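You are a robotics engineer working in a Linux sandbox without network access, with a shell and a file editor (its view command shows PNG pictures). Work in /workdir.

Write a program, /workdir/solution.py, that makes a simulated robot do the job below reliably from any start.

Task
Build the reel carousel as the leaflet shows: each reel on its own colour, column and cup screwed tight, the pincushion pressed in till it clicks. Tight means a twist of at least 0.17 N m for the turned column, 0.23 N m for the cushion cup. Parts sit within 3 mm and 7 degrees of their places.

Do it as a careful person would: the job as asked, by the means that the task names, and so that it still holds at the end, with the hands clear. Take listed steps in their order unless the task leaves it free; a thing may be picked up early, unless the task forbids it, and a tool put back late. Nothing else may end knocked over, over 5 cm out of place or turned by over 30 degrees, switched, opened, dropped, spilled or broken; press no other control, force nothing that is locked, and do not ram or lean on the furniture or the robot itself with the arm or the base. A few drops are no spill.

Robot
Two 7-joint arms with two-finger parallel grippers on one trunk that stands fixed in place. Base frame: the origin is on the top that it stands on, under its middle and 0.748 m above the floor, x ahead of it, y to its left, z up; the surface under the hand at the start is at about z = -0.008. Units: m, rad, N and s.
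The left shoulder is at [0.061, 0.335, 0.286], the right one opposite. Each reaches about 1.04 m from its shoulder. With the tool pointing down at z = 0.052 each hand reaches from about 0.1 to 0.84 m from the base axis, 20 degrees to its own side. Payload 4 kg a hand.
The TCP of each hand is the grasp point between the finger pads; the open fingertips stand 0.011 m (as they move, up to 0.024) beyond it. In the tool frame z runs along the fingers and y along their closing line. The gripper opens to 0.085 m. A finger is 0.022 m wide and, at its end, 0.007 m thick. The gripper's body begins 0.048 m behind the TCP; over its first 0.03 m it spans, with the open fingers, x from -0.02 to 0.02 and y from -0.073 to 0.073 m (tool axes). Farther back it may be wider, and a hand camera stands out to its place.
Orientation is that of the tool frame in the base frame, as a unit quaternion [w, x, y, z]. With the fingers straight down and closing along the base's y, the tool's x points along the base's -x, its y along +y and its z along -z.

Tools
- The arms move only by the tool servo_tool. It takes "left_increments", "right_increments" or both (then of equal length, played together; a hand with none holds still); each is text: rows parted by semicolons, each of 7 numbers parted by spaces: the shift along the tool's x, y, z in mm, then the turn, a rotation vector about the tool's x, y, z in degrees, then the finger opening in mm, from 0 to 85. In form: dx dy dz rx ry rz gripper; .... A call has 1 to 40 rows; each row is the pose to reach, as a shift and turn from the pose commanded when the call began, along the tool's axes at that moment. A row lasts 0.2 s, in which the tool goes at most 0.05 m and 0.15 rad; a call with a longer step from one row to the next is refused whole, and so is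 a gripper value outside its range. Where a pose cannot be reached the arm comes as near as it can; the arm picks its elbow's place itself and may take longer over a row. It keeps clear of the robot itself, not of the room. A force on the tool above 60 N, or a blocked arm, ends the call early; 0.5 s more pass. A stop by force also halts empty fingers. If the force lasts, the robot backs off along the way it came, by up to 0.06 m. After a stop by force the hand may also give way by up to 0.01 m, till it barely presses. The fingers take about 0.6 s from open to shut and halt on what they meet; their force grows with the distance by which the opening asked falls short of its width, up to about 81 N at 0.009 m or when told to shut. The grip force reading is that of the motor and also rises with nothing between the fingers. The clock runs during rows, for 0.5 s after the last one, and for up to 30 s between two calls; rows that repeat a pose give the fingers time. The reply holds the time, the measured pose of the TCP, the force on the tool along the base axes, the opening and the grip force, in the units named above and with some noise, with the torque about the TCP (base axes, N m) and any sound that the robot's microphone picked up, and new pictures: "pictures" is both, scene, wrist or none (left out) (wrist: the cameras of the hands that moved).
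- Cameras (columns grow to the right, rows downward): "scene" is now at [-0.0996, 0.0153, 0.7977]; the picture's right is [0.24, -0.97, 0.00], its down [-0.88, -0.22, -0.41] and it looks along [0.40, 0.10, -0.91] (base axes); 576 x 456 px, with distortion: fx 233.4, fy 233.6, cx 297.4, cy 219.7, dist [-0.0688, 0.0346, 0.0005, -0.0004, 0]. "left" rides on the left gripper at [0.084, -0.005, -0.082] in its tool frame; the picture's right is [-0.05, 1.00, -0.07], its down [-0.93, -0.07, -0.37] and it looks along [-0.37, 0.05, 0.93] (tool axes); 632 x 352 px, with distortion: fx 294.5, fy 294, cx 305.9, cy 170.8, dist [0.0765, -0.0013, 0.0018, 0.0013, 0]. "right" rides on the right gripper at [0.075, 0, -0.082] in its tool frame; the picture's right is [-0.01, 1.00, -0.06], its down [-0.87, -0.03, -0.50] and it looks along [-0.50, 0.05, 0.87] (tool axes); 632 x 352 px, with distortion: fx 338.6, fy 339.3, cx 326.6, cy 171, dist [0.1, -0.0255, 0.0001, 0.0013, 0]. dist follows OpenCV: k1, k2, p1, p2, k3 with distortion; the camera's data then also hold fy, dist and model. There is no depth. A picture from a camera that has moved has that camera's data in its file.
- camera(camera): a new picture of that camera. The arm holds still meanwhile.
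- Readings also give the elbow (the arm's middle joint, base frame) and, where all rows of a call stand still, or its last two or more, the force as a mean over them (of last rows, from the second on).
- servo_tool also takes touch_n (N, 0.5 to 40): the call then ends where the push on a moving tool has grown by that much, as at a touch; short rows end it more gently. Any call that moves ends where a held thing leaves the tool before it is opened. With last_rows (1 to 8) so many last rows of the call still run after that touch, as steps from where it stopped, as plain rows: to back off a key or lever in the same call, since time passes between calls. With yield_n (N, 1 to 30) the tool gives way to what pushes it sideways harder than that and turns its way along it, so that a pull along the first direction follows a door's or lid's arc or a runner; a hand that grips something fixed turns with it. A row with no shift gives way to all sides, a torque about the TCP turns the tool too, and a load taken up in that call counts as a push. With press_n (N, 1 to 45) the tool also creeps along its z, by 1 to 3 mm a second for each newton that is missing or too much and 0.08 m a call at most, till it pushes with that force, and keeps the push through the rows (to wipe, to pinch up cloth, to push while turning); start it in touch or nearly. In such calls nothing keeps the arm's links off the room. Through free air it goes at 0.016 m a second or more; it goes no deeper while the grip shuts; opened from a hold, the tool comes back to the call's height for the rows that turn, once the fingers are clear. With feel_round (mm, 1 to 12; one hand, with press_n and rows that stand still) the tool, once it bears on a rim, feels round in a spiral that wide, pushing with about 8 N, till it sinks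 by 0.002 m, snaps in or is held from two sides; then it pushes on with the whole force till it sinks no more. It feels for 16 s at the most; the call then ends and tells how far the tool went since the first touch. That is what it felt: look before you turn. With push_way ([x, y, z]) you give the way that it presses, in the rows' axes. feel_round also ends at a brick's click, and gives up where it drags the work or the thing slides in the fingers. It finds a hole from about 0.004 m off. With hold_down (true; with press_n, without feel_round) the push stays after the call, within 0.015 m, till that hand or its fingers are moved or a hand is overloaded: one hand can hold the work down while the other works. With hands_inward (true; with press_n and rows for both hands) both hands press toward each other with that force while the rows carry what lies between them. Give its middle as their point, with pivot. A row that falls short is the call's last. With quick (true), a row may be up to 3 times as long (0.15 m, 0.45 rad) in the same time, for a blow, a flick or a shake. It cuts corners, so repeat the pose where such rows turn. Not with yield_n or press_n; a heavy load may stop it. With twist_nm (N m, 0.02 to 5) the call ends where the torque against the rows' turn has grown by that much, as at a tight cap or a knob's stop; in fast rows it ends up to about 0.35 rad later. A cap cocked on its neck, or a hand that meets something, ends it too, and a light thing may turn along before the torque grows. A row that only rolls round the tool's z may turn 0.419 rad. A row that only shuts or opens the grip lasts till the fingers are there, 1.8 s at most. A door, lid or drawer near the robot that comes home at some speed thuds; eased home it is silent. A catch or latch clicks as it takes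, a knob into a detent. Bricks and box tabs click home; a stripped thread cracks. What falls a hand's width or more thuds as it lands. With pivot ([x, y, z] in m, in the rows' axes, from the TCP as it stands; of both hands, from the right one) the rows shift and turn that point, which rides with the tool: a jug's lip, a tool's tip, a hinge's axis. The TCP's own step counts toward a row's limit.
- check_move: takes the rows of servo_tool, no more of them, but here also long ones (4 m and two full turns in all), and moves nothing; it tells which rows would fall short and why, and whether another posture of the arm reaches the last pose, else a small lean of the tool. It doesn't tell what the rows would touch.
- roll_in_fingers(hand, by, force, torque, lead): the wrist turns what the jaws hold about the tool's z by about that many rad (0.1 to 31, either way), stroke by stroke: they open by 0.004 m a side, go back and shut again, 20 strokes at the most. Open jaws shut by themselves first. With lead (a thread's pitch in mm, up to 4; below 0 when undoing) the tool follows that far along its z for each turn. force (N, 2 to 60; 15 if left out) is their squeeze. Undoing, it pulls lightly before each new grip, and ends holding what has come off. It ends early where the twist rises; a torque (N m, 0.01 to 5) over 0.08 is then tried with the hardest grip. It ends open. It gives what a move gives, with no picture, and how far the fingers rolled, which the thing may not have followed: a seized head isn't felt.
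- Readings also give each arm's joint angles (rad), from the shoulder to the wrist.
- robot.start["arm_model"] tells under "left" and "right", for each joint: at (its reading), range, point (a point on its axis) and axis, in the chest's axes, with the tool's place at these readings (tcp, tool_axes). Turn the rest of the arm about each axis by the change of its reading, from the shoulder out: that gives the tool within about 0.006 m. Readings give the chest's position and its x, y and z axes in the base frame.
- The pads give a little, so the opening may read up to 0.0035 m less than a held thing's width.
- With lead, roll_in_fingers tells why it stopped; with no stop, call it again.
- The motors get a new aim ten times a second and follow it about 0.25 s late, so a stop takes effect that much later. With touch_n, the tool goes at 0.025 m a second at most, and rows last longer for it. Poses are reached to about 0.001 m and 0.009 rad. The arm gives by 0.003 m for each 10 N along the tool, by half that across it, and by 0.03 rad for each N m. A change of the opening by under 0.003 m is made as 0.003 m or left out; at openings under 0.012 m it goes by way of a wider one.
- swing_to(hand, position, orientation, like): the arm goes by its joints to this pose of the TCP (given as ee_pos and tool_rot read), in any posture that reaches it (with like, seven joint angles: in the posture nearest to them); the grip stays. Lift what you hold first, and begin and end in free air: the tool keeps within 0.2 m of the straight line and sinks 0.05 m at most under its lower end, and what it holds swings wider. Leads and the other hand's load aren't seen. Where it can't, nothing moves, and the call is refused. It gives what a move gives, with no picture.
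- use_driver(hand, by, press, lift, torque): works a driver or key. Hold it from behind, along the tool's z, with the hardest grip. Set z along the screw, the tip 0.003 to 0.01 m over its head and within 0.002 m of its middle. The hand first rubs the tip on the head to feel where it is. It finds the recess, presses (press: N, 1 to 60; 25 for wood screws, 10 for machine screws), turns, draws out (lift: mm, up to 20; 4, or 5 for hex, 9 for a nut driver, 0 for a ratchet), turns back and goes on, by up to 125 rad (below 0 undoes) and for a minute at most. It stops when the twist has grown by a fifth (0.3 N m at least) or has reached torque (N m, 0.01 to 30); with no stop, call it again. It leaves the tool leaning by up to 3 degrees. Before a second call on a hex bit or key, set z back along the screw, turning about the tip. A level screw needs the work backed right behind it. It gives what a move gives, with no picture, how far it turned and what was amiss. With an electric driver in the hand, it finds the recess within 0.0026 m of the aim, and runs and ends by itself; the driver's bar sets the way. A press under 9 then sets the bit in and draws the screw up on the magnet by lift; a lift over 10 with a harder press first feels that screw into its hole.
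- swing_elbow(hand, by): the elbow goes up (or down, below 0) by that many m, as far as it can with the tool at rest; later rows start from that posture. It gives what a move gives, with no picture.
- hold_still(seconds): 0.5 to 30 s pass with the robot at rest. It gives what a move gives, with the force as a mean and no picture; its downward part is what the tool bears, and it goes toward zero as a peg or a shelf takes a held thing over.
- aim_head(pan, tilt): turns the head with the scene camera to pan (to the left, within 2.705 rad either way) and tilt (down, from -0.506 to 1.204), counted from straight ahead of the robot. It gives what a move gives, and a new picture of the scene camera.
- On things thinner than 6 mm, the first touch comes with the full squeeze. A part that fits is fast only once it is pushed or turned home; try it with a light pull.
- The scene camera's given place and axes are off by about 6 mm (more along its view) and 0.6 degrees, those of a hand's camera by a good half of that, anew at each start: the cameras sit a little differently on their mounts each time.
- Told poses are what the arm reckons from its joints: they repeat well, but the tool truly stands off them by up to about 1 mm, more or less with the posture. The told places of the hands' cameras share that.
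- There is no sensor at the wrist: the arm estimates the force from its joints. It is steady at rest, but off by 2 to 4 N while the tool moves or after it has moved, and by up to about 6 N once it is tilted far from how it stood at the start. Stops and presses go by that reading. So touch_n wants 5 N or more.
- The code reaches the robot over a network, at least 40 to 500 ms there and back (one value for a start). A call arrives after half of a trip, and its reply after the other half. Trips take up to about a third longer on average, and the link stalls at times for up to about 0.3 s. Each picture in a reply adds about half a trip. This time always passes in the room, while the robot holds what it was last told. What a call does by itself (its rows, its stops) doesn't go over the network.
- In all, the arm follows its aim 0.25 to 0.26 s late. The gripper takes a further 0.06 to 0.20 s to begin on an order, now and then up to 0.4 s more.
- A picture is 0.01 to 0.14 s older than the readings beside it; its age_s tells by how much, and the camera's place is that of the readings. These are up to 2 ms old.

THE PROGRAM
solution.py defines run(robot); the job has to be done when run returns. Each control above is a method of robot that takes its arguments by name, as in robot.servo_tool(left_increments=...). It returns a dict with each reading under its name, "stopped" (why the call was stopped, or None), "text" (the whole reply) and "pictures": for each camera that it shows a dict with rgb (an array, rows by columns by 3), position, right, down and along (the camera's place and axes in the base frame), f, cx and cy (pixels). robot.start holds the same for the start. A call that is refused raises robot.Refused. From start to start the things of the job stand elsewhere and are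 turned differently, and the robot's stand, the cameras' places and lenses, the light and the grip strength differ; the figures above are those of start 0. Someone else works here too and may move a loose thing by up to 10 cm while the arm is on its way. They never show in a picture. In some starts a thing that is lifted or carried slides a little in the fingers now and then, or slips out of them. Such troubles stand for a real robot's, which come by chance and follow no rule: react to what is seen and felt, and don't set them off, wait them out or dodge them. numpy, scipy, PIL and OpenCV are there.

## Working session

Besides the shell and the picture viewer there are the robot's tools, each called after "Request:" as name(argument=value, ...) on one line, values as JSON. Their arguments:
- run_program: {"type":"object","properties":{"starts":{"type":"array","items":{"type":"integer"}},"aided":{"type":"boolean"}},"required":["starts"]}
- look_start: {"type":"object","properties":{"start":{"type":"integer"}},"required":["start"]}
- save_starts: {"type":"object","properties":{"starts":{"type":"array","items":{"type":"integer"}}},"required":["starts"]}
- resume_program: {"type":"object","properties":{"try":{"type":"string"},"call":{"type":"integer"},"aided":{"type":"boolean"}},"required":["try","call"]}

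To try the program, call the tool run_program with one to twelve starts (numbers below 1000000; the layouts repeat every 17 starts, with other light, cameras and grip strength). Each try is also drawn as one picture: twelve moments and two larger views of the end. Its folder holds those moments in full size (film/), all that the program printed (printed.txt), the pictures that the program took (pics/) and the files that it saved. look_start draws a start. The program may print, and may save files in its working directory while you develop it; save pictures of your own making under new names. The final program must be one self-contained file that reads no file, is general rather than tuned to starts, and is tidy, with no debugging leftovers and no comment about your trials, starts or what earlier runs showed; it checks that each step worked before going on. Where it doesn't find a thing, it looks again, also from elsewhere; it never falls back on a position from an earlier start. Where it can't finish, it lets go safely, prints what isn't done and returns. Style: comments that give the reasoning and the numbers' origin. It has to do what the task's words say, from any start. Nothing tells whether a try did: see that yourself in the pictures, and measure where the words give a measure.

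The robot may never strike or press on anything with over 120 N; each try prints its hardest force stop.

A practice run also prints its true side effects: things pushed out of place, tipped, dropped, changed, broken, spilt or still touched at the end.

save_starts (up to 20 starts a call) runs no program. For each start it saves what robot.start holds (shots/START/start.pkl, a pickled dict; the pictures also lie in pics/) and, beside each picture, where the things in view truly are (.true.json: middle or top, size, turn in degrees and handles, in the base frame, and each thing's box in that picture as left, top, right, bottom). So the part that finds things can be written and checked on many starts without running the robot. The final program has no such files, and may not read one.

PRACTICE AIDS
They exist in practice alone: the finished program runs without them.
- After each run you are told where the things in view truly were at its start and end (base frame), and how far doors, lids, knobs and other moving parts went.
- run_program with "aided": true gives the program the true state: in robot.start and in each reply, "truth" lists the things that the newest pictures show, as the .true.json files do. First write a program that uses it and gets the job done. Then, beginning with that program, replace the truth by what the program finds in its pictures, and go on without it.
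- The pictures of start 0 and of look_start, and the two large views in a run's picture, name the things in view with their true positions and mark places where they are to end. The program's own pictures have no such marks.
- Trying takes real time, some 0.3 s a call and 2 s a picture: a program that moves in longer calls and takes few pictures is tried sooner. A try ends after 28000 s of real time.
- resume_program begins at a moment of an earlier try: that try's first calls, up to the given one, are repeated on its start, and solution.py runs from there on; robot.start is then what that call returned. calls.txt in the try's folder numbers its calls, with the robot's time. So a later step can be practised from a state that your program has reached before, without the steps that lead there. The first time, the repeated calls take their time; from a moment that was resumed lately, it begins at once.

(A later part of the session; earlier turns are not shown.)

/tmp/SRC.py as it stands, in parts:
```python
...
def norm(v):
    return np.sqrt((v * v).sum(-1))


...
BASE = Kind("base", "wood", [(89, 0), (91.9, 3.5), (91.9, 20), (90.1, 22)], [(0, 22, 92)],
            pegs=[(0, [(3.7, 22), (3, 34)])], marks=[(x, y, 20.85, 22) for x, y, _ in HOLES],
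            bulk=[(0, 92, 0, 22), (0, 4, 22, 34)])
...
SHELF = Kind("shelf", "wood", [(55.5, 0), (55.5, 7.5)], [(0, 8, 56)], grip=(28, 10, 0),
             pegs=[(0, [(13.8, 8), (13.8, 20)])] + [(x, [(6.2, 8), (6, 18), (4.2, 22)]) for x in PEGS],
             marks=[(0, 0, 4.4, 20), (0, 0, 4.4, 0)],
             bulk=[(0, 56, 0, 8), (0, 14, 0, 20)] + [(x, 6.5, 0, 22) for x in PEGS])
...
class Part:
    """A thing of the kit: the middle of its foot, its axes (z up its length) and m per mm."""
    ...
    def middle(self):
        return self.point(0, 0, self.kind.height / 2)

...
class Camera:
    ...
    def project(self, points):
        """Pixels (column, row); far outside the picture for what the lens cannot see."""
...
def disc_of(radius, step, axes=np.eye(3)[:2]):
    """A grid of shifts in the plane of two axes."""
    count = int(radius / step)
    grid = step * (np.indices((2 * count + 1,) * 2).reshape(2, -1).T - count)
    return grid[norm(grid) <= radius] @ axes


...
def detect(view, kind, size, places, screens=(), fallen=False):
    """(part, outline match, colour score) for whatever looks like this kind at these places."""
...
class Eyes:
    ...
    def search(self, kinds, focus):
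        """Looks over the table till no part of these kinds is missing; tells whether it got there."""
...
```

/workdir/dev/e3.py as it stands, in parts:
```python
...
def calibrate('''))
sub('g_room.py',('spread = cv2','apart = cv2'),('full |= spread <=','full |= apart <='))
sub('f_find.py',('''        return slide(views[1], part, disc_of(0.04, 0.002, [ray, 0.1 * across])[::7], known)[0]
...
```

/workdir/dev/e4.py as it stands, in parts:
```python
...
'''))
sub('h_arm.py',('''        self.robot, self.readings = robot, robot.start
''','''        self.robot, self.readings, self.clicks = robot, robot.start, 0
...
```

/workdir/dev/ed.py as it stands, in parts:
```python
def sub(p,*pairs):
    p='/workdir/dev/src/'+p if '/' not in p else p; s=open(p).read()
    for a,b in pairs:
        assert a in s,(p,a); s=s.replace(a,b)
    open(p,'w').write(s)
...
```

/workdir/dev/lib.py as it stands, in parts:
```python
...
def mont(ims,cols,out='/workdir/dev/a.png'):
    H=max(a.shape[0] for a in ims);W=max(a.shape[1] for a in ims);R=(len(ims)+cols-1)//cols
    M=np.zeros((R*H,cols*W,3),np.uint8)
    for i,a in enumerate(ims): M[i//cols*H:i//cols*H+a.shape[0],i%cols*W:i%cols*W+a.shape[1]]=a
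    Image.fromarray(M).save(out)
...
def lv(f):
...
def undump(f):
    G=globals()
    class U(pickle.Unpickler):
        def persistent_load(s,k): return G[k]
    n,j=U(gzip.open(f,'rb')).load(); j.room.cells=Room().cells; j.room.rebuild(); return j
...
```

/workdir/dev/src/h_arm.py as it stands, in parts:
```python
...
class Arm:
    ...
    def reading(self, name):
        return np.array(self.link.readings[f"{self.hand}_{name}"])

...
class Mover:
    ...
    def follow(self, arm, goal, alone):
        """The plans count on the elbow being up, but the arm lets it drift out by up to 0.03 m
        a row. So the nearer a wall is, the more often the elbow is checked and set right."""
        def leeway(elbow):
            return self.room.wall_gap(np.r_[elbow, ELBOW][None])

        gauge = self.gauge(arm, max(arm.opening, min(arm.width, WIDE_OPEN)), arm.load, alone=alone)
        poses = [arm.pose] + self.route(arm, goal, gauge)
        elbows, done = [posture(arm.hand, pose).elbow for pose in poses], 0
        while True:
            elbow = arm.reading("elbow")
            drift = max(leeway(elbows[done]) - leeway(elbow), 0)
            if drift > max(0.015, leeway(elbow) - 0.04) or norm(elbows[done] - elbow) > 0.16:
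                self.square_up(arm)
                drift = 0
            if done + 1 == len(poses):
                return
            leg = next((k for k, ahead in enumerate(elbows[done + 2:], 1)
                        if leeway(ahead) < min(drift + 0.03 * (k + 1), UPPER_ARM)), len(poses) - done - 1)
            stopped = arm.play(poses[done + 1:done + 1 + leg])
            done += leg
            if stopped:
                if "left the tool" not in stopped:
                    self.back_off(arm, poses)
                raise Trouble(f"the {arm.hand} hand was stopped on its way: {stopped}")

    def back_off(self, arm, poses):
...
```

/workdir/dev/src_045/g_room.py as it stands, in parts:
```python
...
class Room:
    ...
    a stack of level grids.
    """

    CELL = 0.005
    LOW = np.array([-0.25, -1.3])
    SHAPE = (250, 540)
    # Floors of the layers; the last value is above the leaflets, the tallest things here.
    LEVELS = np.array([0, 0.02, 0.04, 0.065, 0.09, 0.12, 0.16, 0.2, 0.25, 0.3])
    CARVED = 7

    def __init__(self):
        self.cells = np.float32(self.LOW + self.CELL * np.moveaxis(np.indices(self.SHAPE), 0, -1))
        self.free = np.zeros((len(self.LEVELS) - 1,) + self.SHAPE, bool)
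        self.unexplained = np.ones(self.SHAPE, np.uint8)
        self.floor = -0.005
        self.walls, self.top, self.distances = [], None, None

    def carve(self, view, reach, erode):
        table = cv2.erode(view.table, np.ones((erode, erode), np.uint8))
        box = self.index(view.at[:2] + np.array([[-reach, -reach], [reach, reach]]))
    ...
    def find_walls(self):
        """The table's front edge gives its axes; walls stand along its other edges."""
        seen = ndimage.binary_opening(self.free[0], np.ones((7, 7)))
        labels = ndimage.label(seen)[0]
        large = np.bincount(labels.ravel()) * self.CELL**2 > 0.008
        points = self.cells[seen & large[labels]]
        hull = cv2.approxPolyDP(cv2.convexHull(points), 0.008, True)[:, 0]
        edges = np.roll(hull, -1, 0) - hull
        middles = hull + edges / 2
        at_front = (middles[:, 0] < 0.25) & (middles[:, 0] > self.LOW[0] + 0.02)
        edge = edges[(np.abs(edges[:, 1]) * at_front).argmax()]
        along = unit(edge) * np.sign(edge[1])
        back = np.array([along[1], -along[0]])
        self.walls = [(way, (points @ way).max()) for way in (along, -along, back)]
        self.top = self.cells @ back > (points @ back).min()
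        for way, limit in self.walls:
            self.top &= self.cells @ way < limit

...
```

```bash
cd /workdir && for d in runs/047_*; do echo $d $(grep -a "^missing\|^views" $d/log.txt | cut -c1-200); done; grep -an "^#13[4-9]" -A3 runs/047_start212/log.txt | cut -c1-420 | head -40; grep -a "File \"solution" runs/047_start212/log.txt | head -20; cat dev/tail.py
```

```text
runs/047_start1000 missing {'dowel holder': 1, 'dowel': 6} views 25 missing {} changed [] bumps [0, 0]
runs/047_start102 missing {} views 26 missing {} changed [] bumps [0, 0]
runs/047_start137 missing {'shelf': 1} views 24 missing {} changed [] bumps [0, 0]
runs/047_start155 missing {} views 27 missing {} changed [] bumps [0, 0]
runs/047_start158 missing {} views 23 missing {} changed [] bumps [0, 0]
runs/047_start174 missing {} views 26 missing {} changed [] bumps [0, 0]
runs/047_start176 missing {} views 22 missing {} changed [] bumps [0, 0]
runs/047_start184 missing {} views 27 missing {} changed [] bumps [0, 0]
runs/047_start194 missing {} views 28 missing {} changed [] bumps [0, 0]
runs/047_start207 missing {} views 26 missing {} changed [] bumps [0, 0]
runs/047_start212 missing {}
runs/047_start213 missing {} views 24 missing {} changed [] bumps [0, 0]
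  File "solution.py", line 2419, in run
  File "solution.py", line 2434, in experiment
  File "solution.py", line 1539, in survey
  File "solution.py", line 1400, in look_at
  File "solution.py", line 1304, in travel
  File "solution.py", line 1257, in follow
  File "solution.py", line 1084, in play
  File "solution.py", line 1071, in rows
  File "solution.py", line 2351, in call
  File "solution.py", line 1016, in call


# ======== dev only
import pickle,sys,time,traceback,os,gzip
np.set_printoptions(precision=2,suppress=True,linewidth=220)
Part.tight=Part.doubtful=Part.glimpsed=Part.felt=False; Arm.dazzled=False; Arm.bumps=[]
class Dev:
    n=0; depth=0; job=None; nv=0; truth=None
def log(*a): print(*a,file=Dev.log)
class Out:
    def write(s,t):
        Dev.log.write(t)
    def flush(s): pass
def dump(tag):
    j=Dev.job; r=j.link.robot; rd=j.link.readings; j.link.robot=None
    j.link.readings={k:v for k,v in rd.items() if k not in('pictures','arm_model')}
    class P(pickle.Pickler):
        def persistent_id(s,o):
            if isinstance(o,Kind): return next(k for k,v in globals().items() if v is o)
            if isinstance(o,type) and globals().get(o.__name__) is o and o.__module__==Job.__module__: return o.__name__
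    d=j.room.distances; c=j.room.cells; j.room.distances=j.room.cells=None
    with gzip.open(f'{tag}.gz','wb',1) as f: P(f).dump((Dev.n,j))
    j.link.robot=r; j.link.readings=rd; j.room.distances=d; j.room.cells=c
def undump(f,G=None):
    G=G or globals()
    class U(pickle.Unpickler):
        def persistent_load(s,k): return G[k]
    n,j=U(gzip.open(f,'rb')).load(); j.room.cells=G['Room']().cells; j.room.rebuild(); return n,j
_call=Link.call
def call(self,control,**k):
    r=_call(self,control,**k); Dev.n+=1
    if control=='servo_tool':
        h='left' if 'left_increments' in k else 'right'; a=Dev.job.mover.arms[h]; p=a.pose
        keys=('clock','left_','right_','chest','head pan','left joints','right joints')
        ex=' | '.join(l for l in r['text'].split('\n') if not l.startswith(keys)).replace("the commanded pose is now the measured one","").replace("the force on the tool changed by as much as was asked; the commanded pose now lies on the row's line, as far along as the tool got","TOUCH")
        log(f"  #{Dev.n} t{r['clock']:.0f} {h[0]} n{k[h+'_increments'].count(';')+1}",{x:v for x,v in k.items() if 'incr' not in x and x!='push_way'} or '',(p.at*1000).round(1),'h%.2f l%.2f'%p[1:],'F',r[h+'_force'],'Mz',r[h+'_moment'][2],'w%.1f/%.0f g%.0f'%(a.width*1000,a.opening*1000,r[h+'_grip_force']),'e%.2f'%norm(posture(h,p)[0]-a.reading('elbow')),'L%.2f'%Dev.job.room.wall_gap(np.r_[a.reading('elbow'),ELBOW][None]),'q%.1f,%.1f,%.1f'%tuple(a.reading('joint angles')[[1,2,4]]),ex[:300])
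    elif control!='camera': log(f"  #{Dev.n}",control,k,r.get(k.get('hand','')+'_joint angles',''))
    return r
Link.call=call
_view=Eyes.view
def view(self,cam,reply):
    v=_view(self,cam,reply); a=self.mover.arms.get(cam); Dev.truth=reply.get('truth')
    def pp(p): return (p.kind.name,p.foot,p.axes,p.size,p.seated)
    with gzip.open(f'v{Dev.n:04d}.gz','wb',1) as f:
        pickle.dump(dict(reply['pictures'][cam],cam=cam,corr=a.correction if a else np.zeros(6),tint=self.tints[cam],floor=self.room.floor,parts=[pp(p) for p in self.parts],load=a and a.load and pp(a.load.carried(a.at,a.axes)),state={k:x for k,x in self.link.readings.items() if k not in('pictures','truth','arm_model')},truth=Dev.truth),f)
    log(f'  #{Dev.n} picture {cam}')
    return v
Eyes.view=view
def trace(cls,name,before=None,after=None):
    f=getattr(cls,name)
    def g(self,*a,**k):
        t=time.process_time(); b=before and before(self,*a,**k)
        try: r=f(self,*a,**k)
        except Trouble as e:
            if not hasattr(e,'seen'): e.seen=1; log(f'!! TROUBLE #{Dev.n} in {name}: {e}'); dump(f'e{Dev.n:04d}')
            raise
        if after: after(self,r,b,time.process_time()-t,*a,**k)
        return r
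    setattr(cls,name,g)
def desc(p): return f'{p.kind.name}{(p.middle*1000).round(0)}'+('' if p.upright else f'axis{p.axis.round(1)}')
def terr(p):
    T=[t for t in Dev.truth or [] if p.kind.name.split()[-1] in t['name'].split()[-1]]
    if not T: return ''
    t=min(T,key=lambda t:norm(p.middle-t['centre'])); return f" err{((p.middle-t['centre'])*1000).round(1)} tilt{t['tilt']} {t['name'].split()[0]}"
for nm in('pick','deliver','finish','put_down','prepare'):
    trace(Job,nm,lambda s,*a,nm=nm:(log(f"== {nm} #{Dev.n} t{s.link.readings['clock']:.0f}",*[x.name if isinstance(x,Kind) else desc(x) for x in a[-1:]]),dump(f's{Dev.n:04d}')))
trace(Planner,'grasp',None,lambda s,r,b,t,p,seat:log('  grasp',desc(p),r[0].hand,'h%.2f l%.2f'%r[1][1:],'cpu%.1f'%t))
trace(Eyes,'notice',lambda s,v:list(s.parts),lambda s,r,b,t,v:(set(b)!=set(s.parts) or t>1) and log('  notice +',[desc(p)+terr(p) for p in s.parts if p not in b and (p.kind is not DOWEL or not p.upright)],'-',[desc(p) for p in b if p not in s.parts],'cpu%.1f'%t))
trace(Eyes,'confirm',lambda s,v,p:p.foot.copy(),lambda s,r,b,t,v,p:log('  confirm',((p.foot-b)*1000).round(1),'m%.2f'%Outline(v,p,s.others(p)).match(),terr(p)))
trace(Eyes,'sight_base',lambda s,v:copy(s.base),lambda s,r,b,t,v:log('  base',((s.base.foot-b.foot)*1000).round(1),'dyaw%.3f yaw%.1f'%(wrap(s.base.yaw-b.yaw),np.degrees(s.base.yaw)),'share%.2f m%.2f'%((o:=Outline(v,s.base,s.others(s.base))).share,o.match()),terr(s.base)))
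trace(Eyes,'sight_load',lambda s,v,a:copy(a.load),lambda s,r,b,t,v,a:log('  load d',((a.load.foot-b.foot)*1000).round(1),'foot',(a.load.foot*1000).round(1),'tilt%.3f'%np.cross(b.axis,a.load.axis)[1],'share%.2f m%.2f m0 %.2f'%((o:=Outline(v,p:=a.load.carried(a.at,a.axes),s.parts)).share,o.match(),Outline(v,b.carried(a.at,a.axes),s.parts).match()),terr(p),'cpu%.1f'%t))
trace(Eyes,'sight_seated',None,lambda s,r,b,t,v,p,seat:log('  seated',p.kind.name,'felt',((p.foot-seat.foot)*1000).round(1),r and ('seen',((r.foot-seat.foot)*1000).round(1).tolist(),'yaw%.3f'%(wrap(2*(r.yaw-seat.yaw))/2),'share%.2f m%.2f'%((o:=Outline(v,r,s.others(p))).share,o.match())),terr(seat),(np.median(p.thread,0),s.discs[int(round(bearing(s.base.local(seat.foot))/np.pi*3))%6]) if p.thread else ''))
trace(Eyes,'get_ready',None,lambda s,r,b,t:log('  calib',*[a.correction*1000 for a in s.mover.arms.values()],desc(s.base),'size%.4f'%(s.base.size*1000),terr(s.base),s.discs))
trace(Eyes,'find_base',lambda s:copy(s.base),lambda s,r,b,t:log('  find_base',((s.base.foot-b.foot)*1000).round(1),'dyaw%.3f'%wrap(s.base.yaw-b.yaw),'red%.0f'%np.degrees(wrap(s.base.yaw+s.discs.index('red')*np.pi/3)),[t['yaw'] for t in Dev.truth or [] if 'base' in t['name']],'cpu%.1f'%t))
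trace(Eyes,'rummage',lambda s,*a:list(s.parts),lambda s,r,b,t,k,f,seats:log('  rummage',k.name,(f*1000).round(),[desc(p)+terr(p) for p in s.parts if p not in b],'cpu%.1f'%t))
trace(Eyes,'examine',lambda s,p:desc(p),lambda s,r,b,t,p:log('  examine',b,'->',desc(p),'t%.0f'%np.degrees(p.tilt),terr(p),'cpu%.1f'%t))
_step=Job.step
def step(self,kind):
    try: _step(self,kind)
    except Trouble: raise
    except Exception: log(traceback.format_exc()); raise
Job.step=step
trace(Job,'push_home',None,lambda s,r,b,t,p:log('   pushed %.1f'%((p.foot[2]-s.seat_for(p).foot[2])*1000),'clicks',s.link.clicks))
_tri=triangulate
def triangulate(*a):
    r=_tri(*a); log('  tri',r[0] and desc(r[0])+terr(r[0]),'%.2f'%r[1]); return r
_init=Job.__init__
def init(self,robot):
    Dev.job=self
    if STATE:
        import base64,io
        Dev.n,j=undump(io.BytesIO(base64.b64decode(STATE))); self.__dict__=j.__dict__; self.link.robot=robot; self.link.readings=robot.start if "left_ee_pos" in robot.start else robot.hold_still(seconds=.5); self.mover.dice=np.random.default_rng(0)
    else: _init(self,robot)
Job.__init__=init
_run=run
def run(robot):
    Dev.log=open('log.txt','w',buffering=1); out=sys.stdout; sys.stdout=Out()
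    try:
        if 'experiment' in globals(): experiment(Job(robot))
        else: _run(robot)
    except Exception: log(traceback.format_exc()); print(traceback.format_exc()[-300:],file=out)
    dump(f's{Dev.n:04d}'); log(f"== END #{Dev.n} t{Dev.job.link.readings['clock']:.0f} cpu{time.process_time():.0f}")
    sys.stdout=out
_ss=Eyes.sight_seated
def ss(self,view,part,seat):
    sc=self.others(part); sh=spread(disc_of(0.002, MM), UP, range(-2, 30)); a,m=slide(view,seat,sh,sc,0.12*(sh[:,2]>2.5*MM))
    log('   presence',part.kind.name,'m%.2f dz%.0f share%.2f'%(m,(a.foot-seat.foot)[2]*1000,Outline(view,seat,sc).share),terr(seat)); return _ss(self,view,part,seat)
Eyes.sight_seated=ss
trace(Job,'review',lambda s:(log(f"== review #{Dev.n} t{s.link.readings['clock']:.0f}"),dump(f's{Dev.n:04d}')))
```

```bash
cd /workdir && grep -a "#13[0-9]" runs/047_start212/log.txt | cut -c1-520; echo; grep -a "picture\|notice\|missing\|views" runs/047_start1000/log.txt | cut -c1-220 | awk '/picture/{n++; printf "%s ", $1; next}{print ""; print}' ; grep -a "picture\|notice\|missing\|views" runs/047_start137/log.txt | cut -c1-220 | awk '/picture/{n++; printf "%s ", $1; next}{print ""; print}'
```

```text
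  #130 t345 l n7  [ 31.8 111.9 236.9] h-1.32 l0.00 F [-0.3, 2.4, 1.5] Mz 0.0 w85.1/85 g0 e0.11 L0.32 q-0.3,-1.0,-0.3 
  #131 picture left
  #132 t351 l n17  [ 126.5 -128.9  201.8] h-0.68 l0.35 F [0.3, 2.0, 0.6] Mz 0.01 w85.1/85 g0 e0.16 L0.51 q0.9,-0.9,0.4 
  #133 picture left
  #134 t356 l n11  [278.9  80.7 210.8] h0.66 l-0.09 F [0.0, 0.7, 0.2] Mz -0.02 w85.1/85 g0 e0.05 L0.39 q0.2,-0.6,0.3 
  #135 t358 l n7  [235.4 285.8 216.4] h1.38 l-0.36 F [0.5, 1.4, 0.8] Mz 0.04 w85.1/85 g0 e0.01 L0.35 q-0.1,-0.4,0.3 
  #136 picture left
  #137 t362 l n11  [391.1 474.4 395.4] h0.94 l-0.10 F [0.0, 0.7, 0.2] Mz -0.11 w85.1/85 g0 e0.00 L0.36 q0.0,0.2,0.0 
  #138 t365 l n5  [329.4 598.6 459.9] h0.78 l0.00 F [1.1, 0.6, 0.7] Mz -0.06 w85.1/85 g0 e0.02 L0.32 q0.2,0.4,-0.1 
  #139 t370 r n20  [ 648.1 -330.3  277.1] h-0.03 l-0.08 F [-45.0, -21.6, -15.8] Mz -2.67 w85.1/85 g0 e0.07 L0.45 q0.7,0.7,-0.5 
== END #139 t370 cpu23

#0 #1 #6 #7 #8 #11 #13 #15 #17 #20 #22 #24 #26 #32 #34 #36 #38 #40 
  notice + ['reel[338. 501.  13.]'] - [] cpu0.7

  notice + ['column[253. 688.  10.]axis[-1.   0.2  0. ]'] - [] cpu0.5

  notice + ['reel[340. 413.  13.]', 'reel[391. 432.  13.]', 'reel[307. 778.  13.]'] - [] cpu0.3
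#46 
  notice + ['thimble[452. 385.   4.]'] - [] cpu0.3
#48 #50 #52 
  notice + ['reel[259. 311.  13.]', 'reel[319. 324.  13.]', 'pincushion[513. 369.  10.]', 'thimble[476. 272.   4.]'] - [] cpu0.3
#54 #59 #62 
  notice + ['cup[378. 284.   5.]'] - [] cpu0.2
#64 
  notice + ['dowel holder[213. 848.   4.]'] - [] cpu0.4
#66 #71 #78 #81 #86 #88 #92 #94 #96 
  notice + [] - ['dowel holder[213. 848.   4.]', 'dowel[179. 943.  30.]', 'dowel[192. 905.  30.]', 'dowel[206. 867.  30.]', 'dowel[219. 829.  30.]', 'dowel[233. 791.  30.]', 'dowel[246. 752.  30.]'] cpu0.1
#100 #104 
  notice + ['shelf[ 454. 1000.    3.]'] - [] cpu0.3
#106 #110 #112 #115 #117 #119 
missing {'dowel holder': 1, 'dowel': 6}
#121 #123 #125 #128 #133 #135 #140 #144 #146 #148 #151 #153 #158 #161 #165 #169 #175 #177 #180 
  notice + ['dowel holder[199. 886.   4.]'] - [] cpu0.3
#184 #186 #188 #193 #197 #200 
views 25 missing {} changed [] bumps [0, 0]
#0 #1 #5 #7 #9 #16 #19 #21 #26 #29 #34 #36 #39 
  notice + ['reel[176. 198.  14.]', 'thimble[112. 242.   5.]'] - [] cpu0.5

  notice + ['reel[392. 110.  14.]'] - [] cpu0.8

  notice + ['reel[284. 146.  14.]', 'reel[111. 151.  14.]', 'pincushion[292.  -1.  11.]', 'cup[240.  64.   7.]', 'thimble[191.   8.   5.]'] - [] cpu0.3

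  notice + ['reel[ 47. 171.  14.]'] - [] cpu0.2
#44 
  notice + ['dowel holder[ 67. 534.   5.]'] - [] cpu0.6
#46 #48 #51 
  notice + ['reel[407.   2.  14.]'] - [] cpu0.2
#54 #60 #62 #64 
  notice + ['column[299. 745.  11.]axis[ 0.1 -1.   0. ]'] - [] cpu1.1
#66 #68 #70 #72 #74 #79 #82 #85 #87 #89 #92 #94 #100 #104 #106 #108 #110 
missing {'shelf': 1}
#113 #116 #118 #121 #124 #126 #129 #139 #141 #146 #149 #153 #156 #158 #161 #164 #167 #172 #178 #182 
  notice + ['shelf[446. 776.   5.]'] - [] cpu0.2
#184 #187 #191 #196 
views 24 missing {} changed [] bumps [0, 0]
```

```bash
cd /workdir/dev && cat > t1.py <<'E'
from lib import *
import re
for d in sorted(glob.glob('/workdir/runs/047_*')):
    j=undump(sorted(glob.glob(d+'/s*.gz'))[-1]); print(d[-9:],int(d.split('start')[1])%17,[(np.round(w,2).tolist(),round(float(l),3)) for w,l in j.room.walls])
E
python3 t1.py; ls ../runs/047_start212/film ../runs/047_start212/pics | head -30; sed -n 12,60p lib.py
```

```text
start1000 14 [([-0.0, 1.0], 1.175), ([0.0, -1.0], 0.812), ([1.0, 0.0], 0.691)]
_start102 0 [([0.019999999552965164, 1.0], 0.651), ([-0.019999999552965164, -1.0], 1.298), ([1.0, -0.019999999552965164], 0.74)]
_start137 1 [([-0.07999999821186066, 1.0], 0.892), ([0.07999999821186066, -1.0], 1.071), ([1.0, 0.07999999821186066], 0.645)]
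_start155 2 [([0.10999999940395355, 0.9900000095367432], 0.705), ([-0.10999999940395355, -0.9900000095367432], 1.255), ([0.9900000095367432, -0.10999999940395355], 0.683)]
_start158 5 [([0.20999999344348907, 0.9800000190734863], 0.451), ([-0.20999999344348907, -0.9800000190734863], 1.323), ([0.9800000190734863, -0.20999999344348907], 0.721)]
_start174 4 [([0.15000000596046448, 0.9900000095367432], 0.848), ([-0.15000000596046448, -0.9900000095367432], 1.112), ([0.9900000095367432, -0.15000000596046448], 0.696)]
_start176 6 [([-0.05999999865889549, 1.0], 0.506), ([0.05999999865889549, -1.0], 1.317), ([1.0, 0.05999999865889549], 0.669)]
_start184 14 [([0.009999999776482582, 1.0], 1.157), ([-0.009999999776482582, -1.0], 0.811), ([1.0, -0.009999999776482582], 0.689)]
_start194 7 [([-0.10999999940395355, 0.9900000095367432], 0.903), ([0.10999999940395355, -0.9900000095367432], 1.083), ([0.9900000095367432, 0.10999999940395355], 0.694)]
_start207 3 [([0.029999999329447746, 1.0], 0.508), ([-0.029999999329447746, -1.0], 1.297), ([1.0, -0.029999999329447746], 0.665)]
_start212 8 [([0.03999999910593033, 1.0], 0.775), ([-0.03999999910593033, -1.0], 1.205), ([1.0, -0.03999999910593033], 0.853)]
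_start213 9 [([0.09000000357627869, 1.0], 0.759), ([-0.09000000357627869, -1.0], 1.237), ([1.0, -0.09000000357627869], 0.753)]
../runs/047_start212/film:
00_0s.png
01_21s.png
02_41s.png
03_60s.png
04_85s.png
05_115s.png
06_153s.png
07_183s.png
08_215s.png
09_258s.png
10_328s.png
11_371s.png

../runs/047_start212/pics:
000_left.json
000_left.png
000_right.json
000_right.png
000_scene.json
000_scene.png
001_scene.json
001_scene.png
009_scene.json
009_scene.png
013_left.json
013_left.png
016_left.json
016_left.png
023_left.json
        a=Arm(FL(p['state']),h)
        if h==cam: v.cover_fingers(a.at,a.axes,min(a.width,.085),0.004); v.cover_balls(stand_balls(cam))
        else: v.cover_balls(a.balls())
    v.cover_balls(MAST)
    if tints is not None:
        v.find_table(tints.get(cam)); tints.setdefault(cam,v.table_tint)
    return v
def tparts(truth,size):
    out=[]
    for t in truth:
        for k,kind in KN.items():
            if k in t['name']:
                R=turn_z(np.radians(t['yaw']))@turn_y(np.radians(t['tilt'])); h=kind.bulk[:,3].max()
                p=Part(kind,np.array(t['centre'])-R[:,2]*h/2*size,R,size); p.name=t['name']; out.append(p)
    return out
def tsize(d):
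    T=pickle.load(open(d+'/truth.pkl','rb')).values()
    return [t for t in T if t['name']=='carousel base'][0]['size'][0]/184
def draw(v,parts,k=3,crop=True,pad=12,screens=(),col=(255,0,255),text=None,out=None):
    P=[Outline(v,p,screens).pixels for p in parts]; A=np.vstack(P+[np.zeros((0,2))])
    if crop and len(A): lo=np.maximum(A.min(0)-pad,0).astype(int); hi=(A.max(0)+pad).astype(int)
    else: lo=np.zeros(2,int); hi=np.array([v.width,v.height])
    a=v.lens['rgb'][lo[1]:hi[1],lo[0]:hi[0]]
    if out: k=out/max(a.shape[:2])
    a=cv2.resize(np.ascontiguousarray(a),None,fx=k,fy=k,interpolation=cv2.INTER_CUBIC)
    for q in (A-lo+0.5)*k-0.5: cv2.circle(a,tuple(np.int32(q*16)),12,col,-1,cv2.LINE_AA,4)
    if text: cv2.putText(a,text,(2,11),0,0.4,(255,255,0))
    return a
def mont(ims,cols,out='/workdir/dev/a.png'):
    H=max(a.shape[0] for a in ims);W=max(a.shape[1] for a in ims);R=(len(ims)+cols-1)//cols
    M=np.zeros((R*H,cols*W,3),np.uint8)
    for i,a in enumerate(ims): M[i//cols*H:i//cols*H+a.shape[0],i%cols*W:i%cols*W+a.shape[1]]=a
    Image.fromarray(M).save(out)
DIRS=['/workdir/runs/009_start1']+['/workdir/runs/010_start%d'%i for i in(3,4,5,7,9,11,12,15,16)]
import gzip
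KBN={k.name:k for k in list(globals().values()) if isinstance(k,Kind)}
def up(t):
    p=Part(KBN[t[0]],*t[1:4]); p.seated=t[4]; return p
def lv(f):
    p=pickle.load(gzip.open(f,'rb')); cam=p['cam']; v=View(p,p['corr']); v.p=p; v.cam=cam; v.file=f
    B=[MAST]
    for h in SIDE:
        a=Arm.__new__(Arm); a.link=FL(p['state']); a.hand=h
        if h==cam: v.arm=a
        B.append(stand_balls(cam) if h==cam else a.balls())
    v.cover_balls(np.vstack(B))
    if cam in SIDE: a=v.arm; v.cover_fingers(a.at,a.axes,min(a.width,.085),0.0015)
    v.find_table(p['tint']); v.parts=[up(t) for t in p['parts']]; v.load=p['load'] and up(p['load'])
    return v
```

View /workdir/runs/047_start212/film.png

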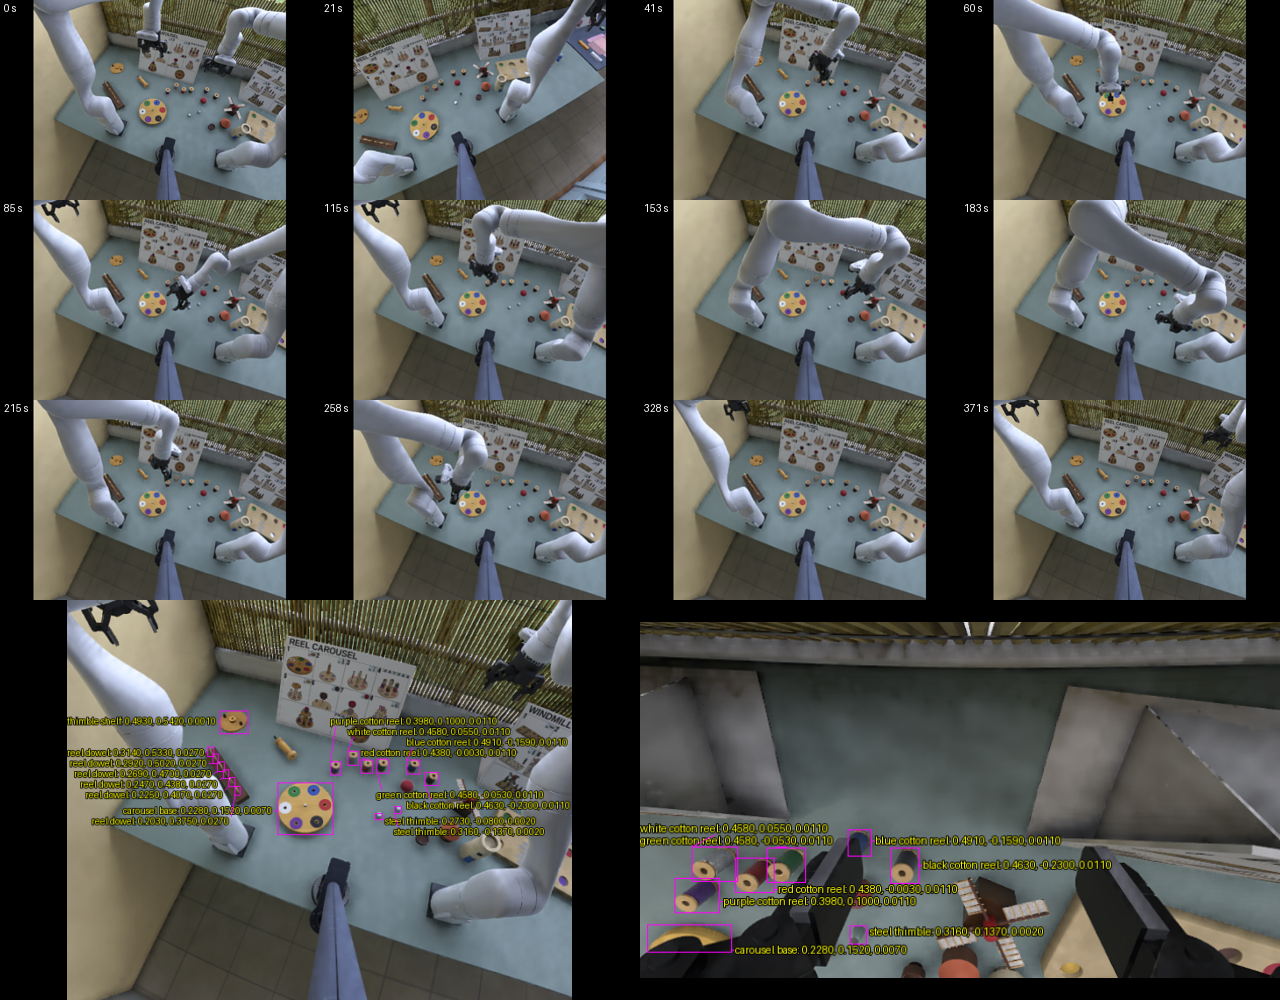

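```bash
cd /workdir/dev && cat > t1.py <<'E'
from lib import *
import re,collections,os
res=collections.defaultdict(dict)
for d in sorted(glob.glob('/workdir/runs/0[234]?_start*')):
    try: n=int(d.split('start')[1])
    except: continue
    F=sorted(glob.glob(d+'/s*.gz'))
    if len(F)<2: continue
    try: j=undump(F[1])
    except Exception as e: continue
    R=j.room
    if not R.walls: continue
    back,lim=R.walls[2]; front=(R.cells[R.top]@back).min()
    res[n%17][n]='%d:%.0f/%.0f(%.0f|%.0f,%.0f)'%(n,front*100,lim*100,(lim-front)*100,R.walls[0][1]*100,R.walls[1][1]*100)
for L in sorted(res): print(L,*res[L].values())
E
python3 t1.py; cat > t2.py <<'E'
from lib import *
ims=[]
for f in sorted(glob.glob('/workdir/runs/047_start212/v*.gz'))[:3]:
    v=lv(f); a=v.lens['rgb'].copy(); a[v.table>0]=a[v.table>0]*.5+[0,0,127]; ims.append(a)
mont(ims,3)
E
python3 t2.py; grep -n "def find_table" -A32 src/d_view.py
```

```text
0 221:-6/69(74|64,130) 102:-5/74(79|65,130)
1 35:-12/68(81|90,108) 103:-11/65(76|90,110) 222:-13/66(79|91,106) 137:-13/65(77|89,107)
2 36:-13/63(77|70,127) 138:-13/78(90|70,128) 223:-14/66(80|71,129) 155:-13/68(81|71,125)
3 20:-8/69(77|52,130) 139:-8/68(76|50,130) 224:-10/64(74|51,130) 207:-9/66(75|51,130)
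4 21:-9/79(88|84,113) 140:-8/72(80|87,113) 225:-9/70(78|88,115) 174:-8/70(78|85,111)
5 22:-7/67(74|47,123) 141:-5/71(76|46,130) 226:-7/69(76|48,123) 158:-5/72(77|45,132)
6 142:-8/69(77|51,135) 227:-6/72(78|50,135) 176:-8/67(75|51,132)
7 143:-6/71(76|90,106) 228:-6/71(77|93,104) 194:-5/69(75|90,108)
8 144:-8/69(77|77,121) 229:-7/72(80|75,124) 212:-6/85(92|77,121)
9 26:-5/76(81|77,123) 145:-5/72(77|76,123) 230:-5/73(78|75,126) 213:-6/75(81|76,124)
10 10:-8/68(75|72,127) 146:-7/73(80|72,130) 231:-8/82(90|72,129)
11 11:-12/65(77|60,137) 147:-9/66(75|57,140) 249:-10/70(80|59,141)
12 148:-15/65(80|65,131) 233:-14/67(81|65,129)
13 13:-5/72(77|55,136) 149:-6/74(80|54,143) 234:-5/74(80|54,136) 251:-5/75(80|55,143)
14 14:-8/68(75|114,79) 31:-8/70(79|119,81) 235:-6/72(78|118,82) 1000:-7/69(77|118,81) 184:-9/69(78|116,81)
15 236:-8/70(78|65,130)
16 16:-5/71(76|85,114) 33:-6/70(76|86,113) 237:-6/72(78|84,116)
96:    def find_table(self, tint=None):
97-        """Marks the table's pixels, and takes colours as relative to the table's from here on.
98-
99-        Without a tint from an earlier picture of the same camera, the table is the
100-        commonest greenish colour on the plane in front of the robot.
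101-        """
102-        x, y = np.meshgrid(np.arange(0.05, 0.5, 0.01), np.arange(-0.7, 0.7, 0.01))
103-        pixels = self.project(np.stack([x, y, 0 * x], -1))
104-        if tint is None:
105-            tints = self.sample(self.tint, pixels)[self.shows(pixels)]
106-            some = tints[:: len(tints) // 200 + 1]
107-            votes = (norm(some[:, None] - tints) < 0.05).sum(1)
108-            tint = some[(votes * np.where(some[:, 0] < -0.04, 1, 0.1)).argmax()]
109-        near = (norm(self.tint - tint) < 0.09) & (self.clear > 0)
110-        enough = near.sum() > 2000
111-        self.table_tint = np.median(self.tint[near], 0) if enough else tint
112-        self.tint -= self.table_tint
113-        self.light -= np.median(self.light[near] if enough else self.light)
114-        table = np.uint8((norm(self.tint) < 0.09) & (self.light > -0.7) & (self.image.min(-1) < WHITE))
115-        self.table = cv2.medianBlur(table & self.clear, 3)
116-        self.colour = np.dstack([self.tint, self.light])
117-
118-
```

View /workdir/dev/a.png

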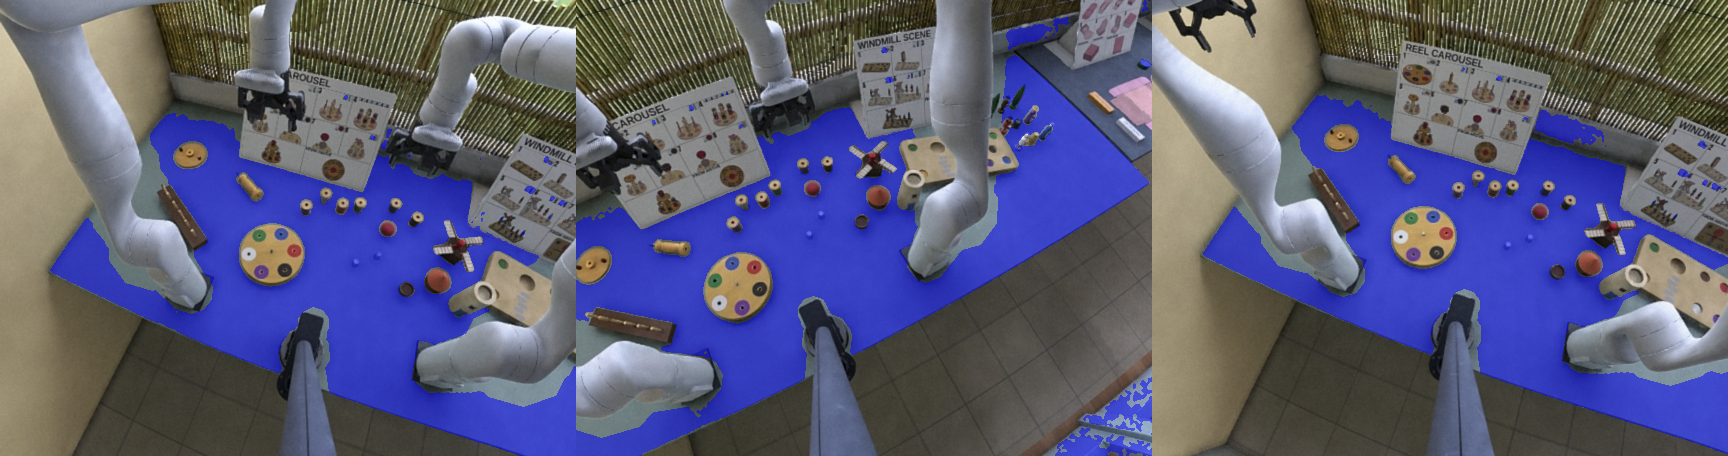

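```bash
cd /workdir/dev && cat > e1.py <<'E'
from ed import *
sub('g_room.py',
("""    CARVED = 7
""","""    CARVED = 7
    # The table's depth, from the head's pictures.
    DEPTH = 0.8
"""),
("""        self.walls = [(way, (points @ way).max()) for way in (along, -along, back)]
        self.top = self.cells @ back > (points @ back).min()
""","""        front = (points @ back).min()
        # The grey foot of the back wall can pass for more table.
        points = points[points @ back < front + self.DEPTH]
        self.walls = [(way, (points @ way).max()) for way in (along, -along, back)]
        self.top = self.cells @ back > front
"""))
sub('h_arm.py',
("""            done += leg
            if stopped:
""","""            done += leg
            # The robot itself only stops at 60 N; in free air the reading stays under 10 N.
            if norm(arm.reading("force")) > 20:
                stopped = stopped or "it presses on something"
            if stopped:
"""))
E
python3 e1.py
cat > t2.py <<'E'
from lib import *
ims=[]
sh=Part(SHELF,np.array([.447,.777,-.007]),np.eye(3),1.0e-3)
for f in sorted(glob.glob('/workdir/runs/047_start137/v*.gz')):
    v=lv(f)
    if v.cam=='scene': continue
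    px=v.project(sh.middle[None])
    if 0<px[0,0]<632 and 0<px[0,1]<352:
        base=[p for p in v.parts if p.kind is BASE]
        r=detect(v,SHELF,base[0].size,disc_of(.05,.003)+[.447,.777,v.p['floor']],[]) if base else []
        print(f[-8:],px.round(),'d%.2f'%norm(v.at-sh.middle),v.at,[(round(m,2),round(s,2)) for _,m,s in r]); a=v.lens['rgb'].copy(); cv2.putText(a,f[-7:-3],(5,20),0,.7,(255,255,0)); ims.append(a)
mont(ims,3)
E
python3 t2.py
cd ..; grep -ah "^  #[0-9]* t[0-9]* [lr] n[0-9]*  \[" runs/047_*/log.txt runs/044_*/log.txt runs/035_*/log.txt | python3 -c "
import sys,re,numpy as np
F=[]
for l in sys.stdin:
    m=re.search(r'\[\s*(\S+)\s+(\S+)\s+(\S+?)\s*\].*F \[(.*?)\]',l)
    if float(m[3])>230 or 'w85' in l: F.append(np.linalg.norm([float(x) for x in m[4].split(',')]))
print(len(F),np.sort(F)[-20:].round(1))"
```

```text
v0064.gz [[311.   5.]] d0.44 [0.36 0.51 0.33] []
v0124.gz [[429. 296.]] d0.80 [-0.22  0.41  0.25] []
v0129.gz [[553. 200.]] d0.40 [0.28 0.63 0.34] []
v0182.gz [[355.  95.]] d0.34 [0.51 0.85 0.33] [(np.float64(0.88), np.float64(1.0))]
3026 [ 4.4  4.4  4.4  4.4  4.5  4.5  4.5  4.5  4.5  4.5  4.6  4.7  4.8  4.8
  4.9  5.   5.   5.1 12.7 52.4]
```

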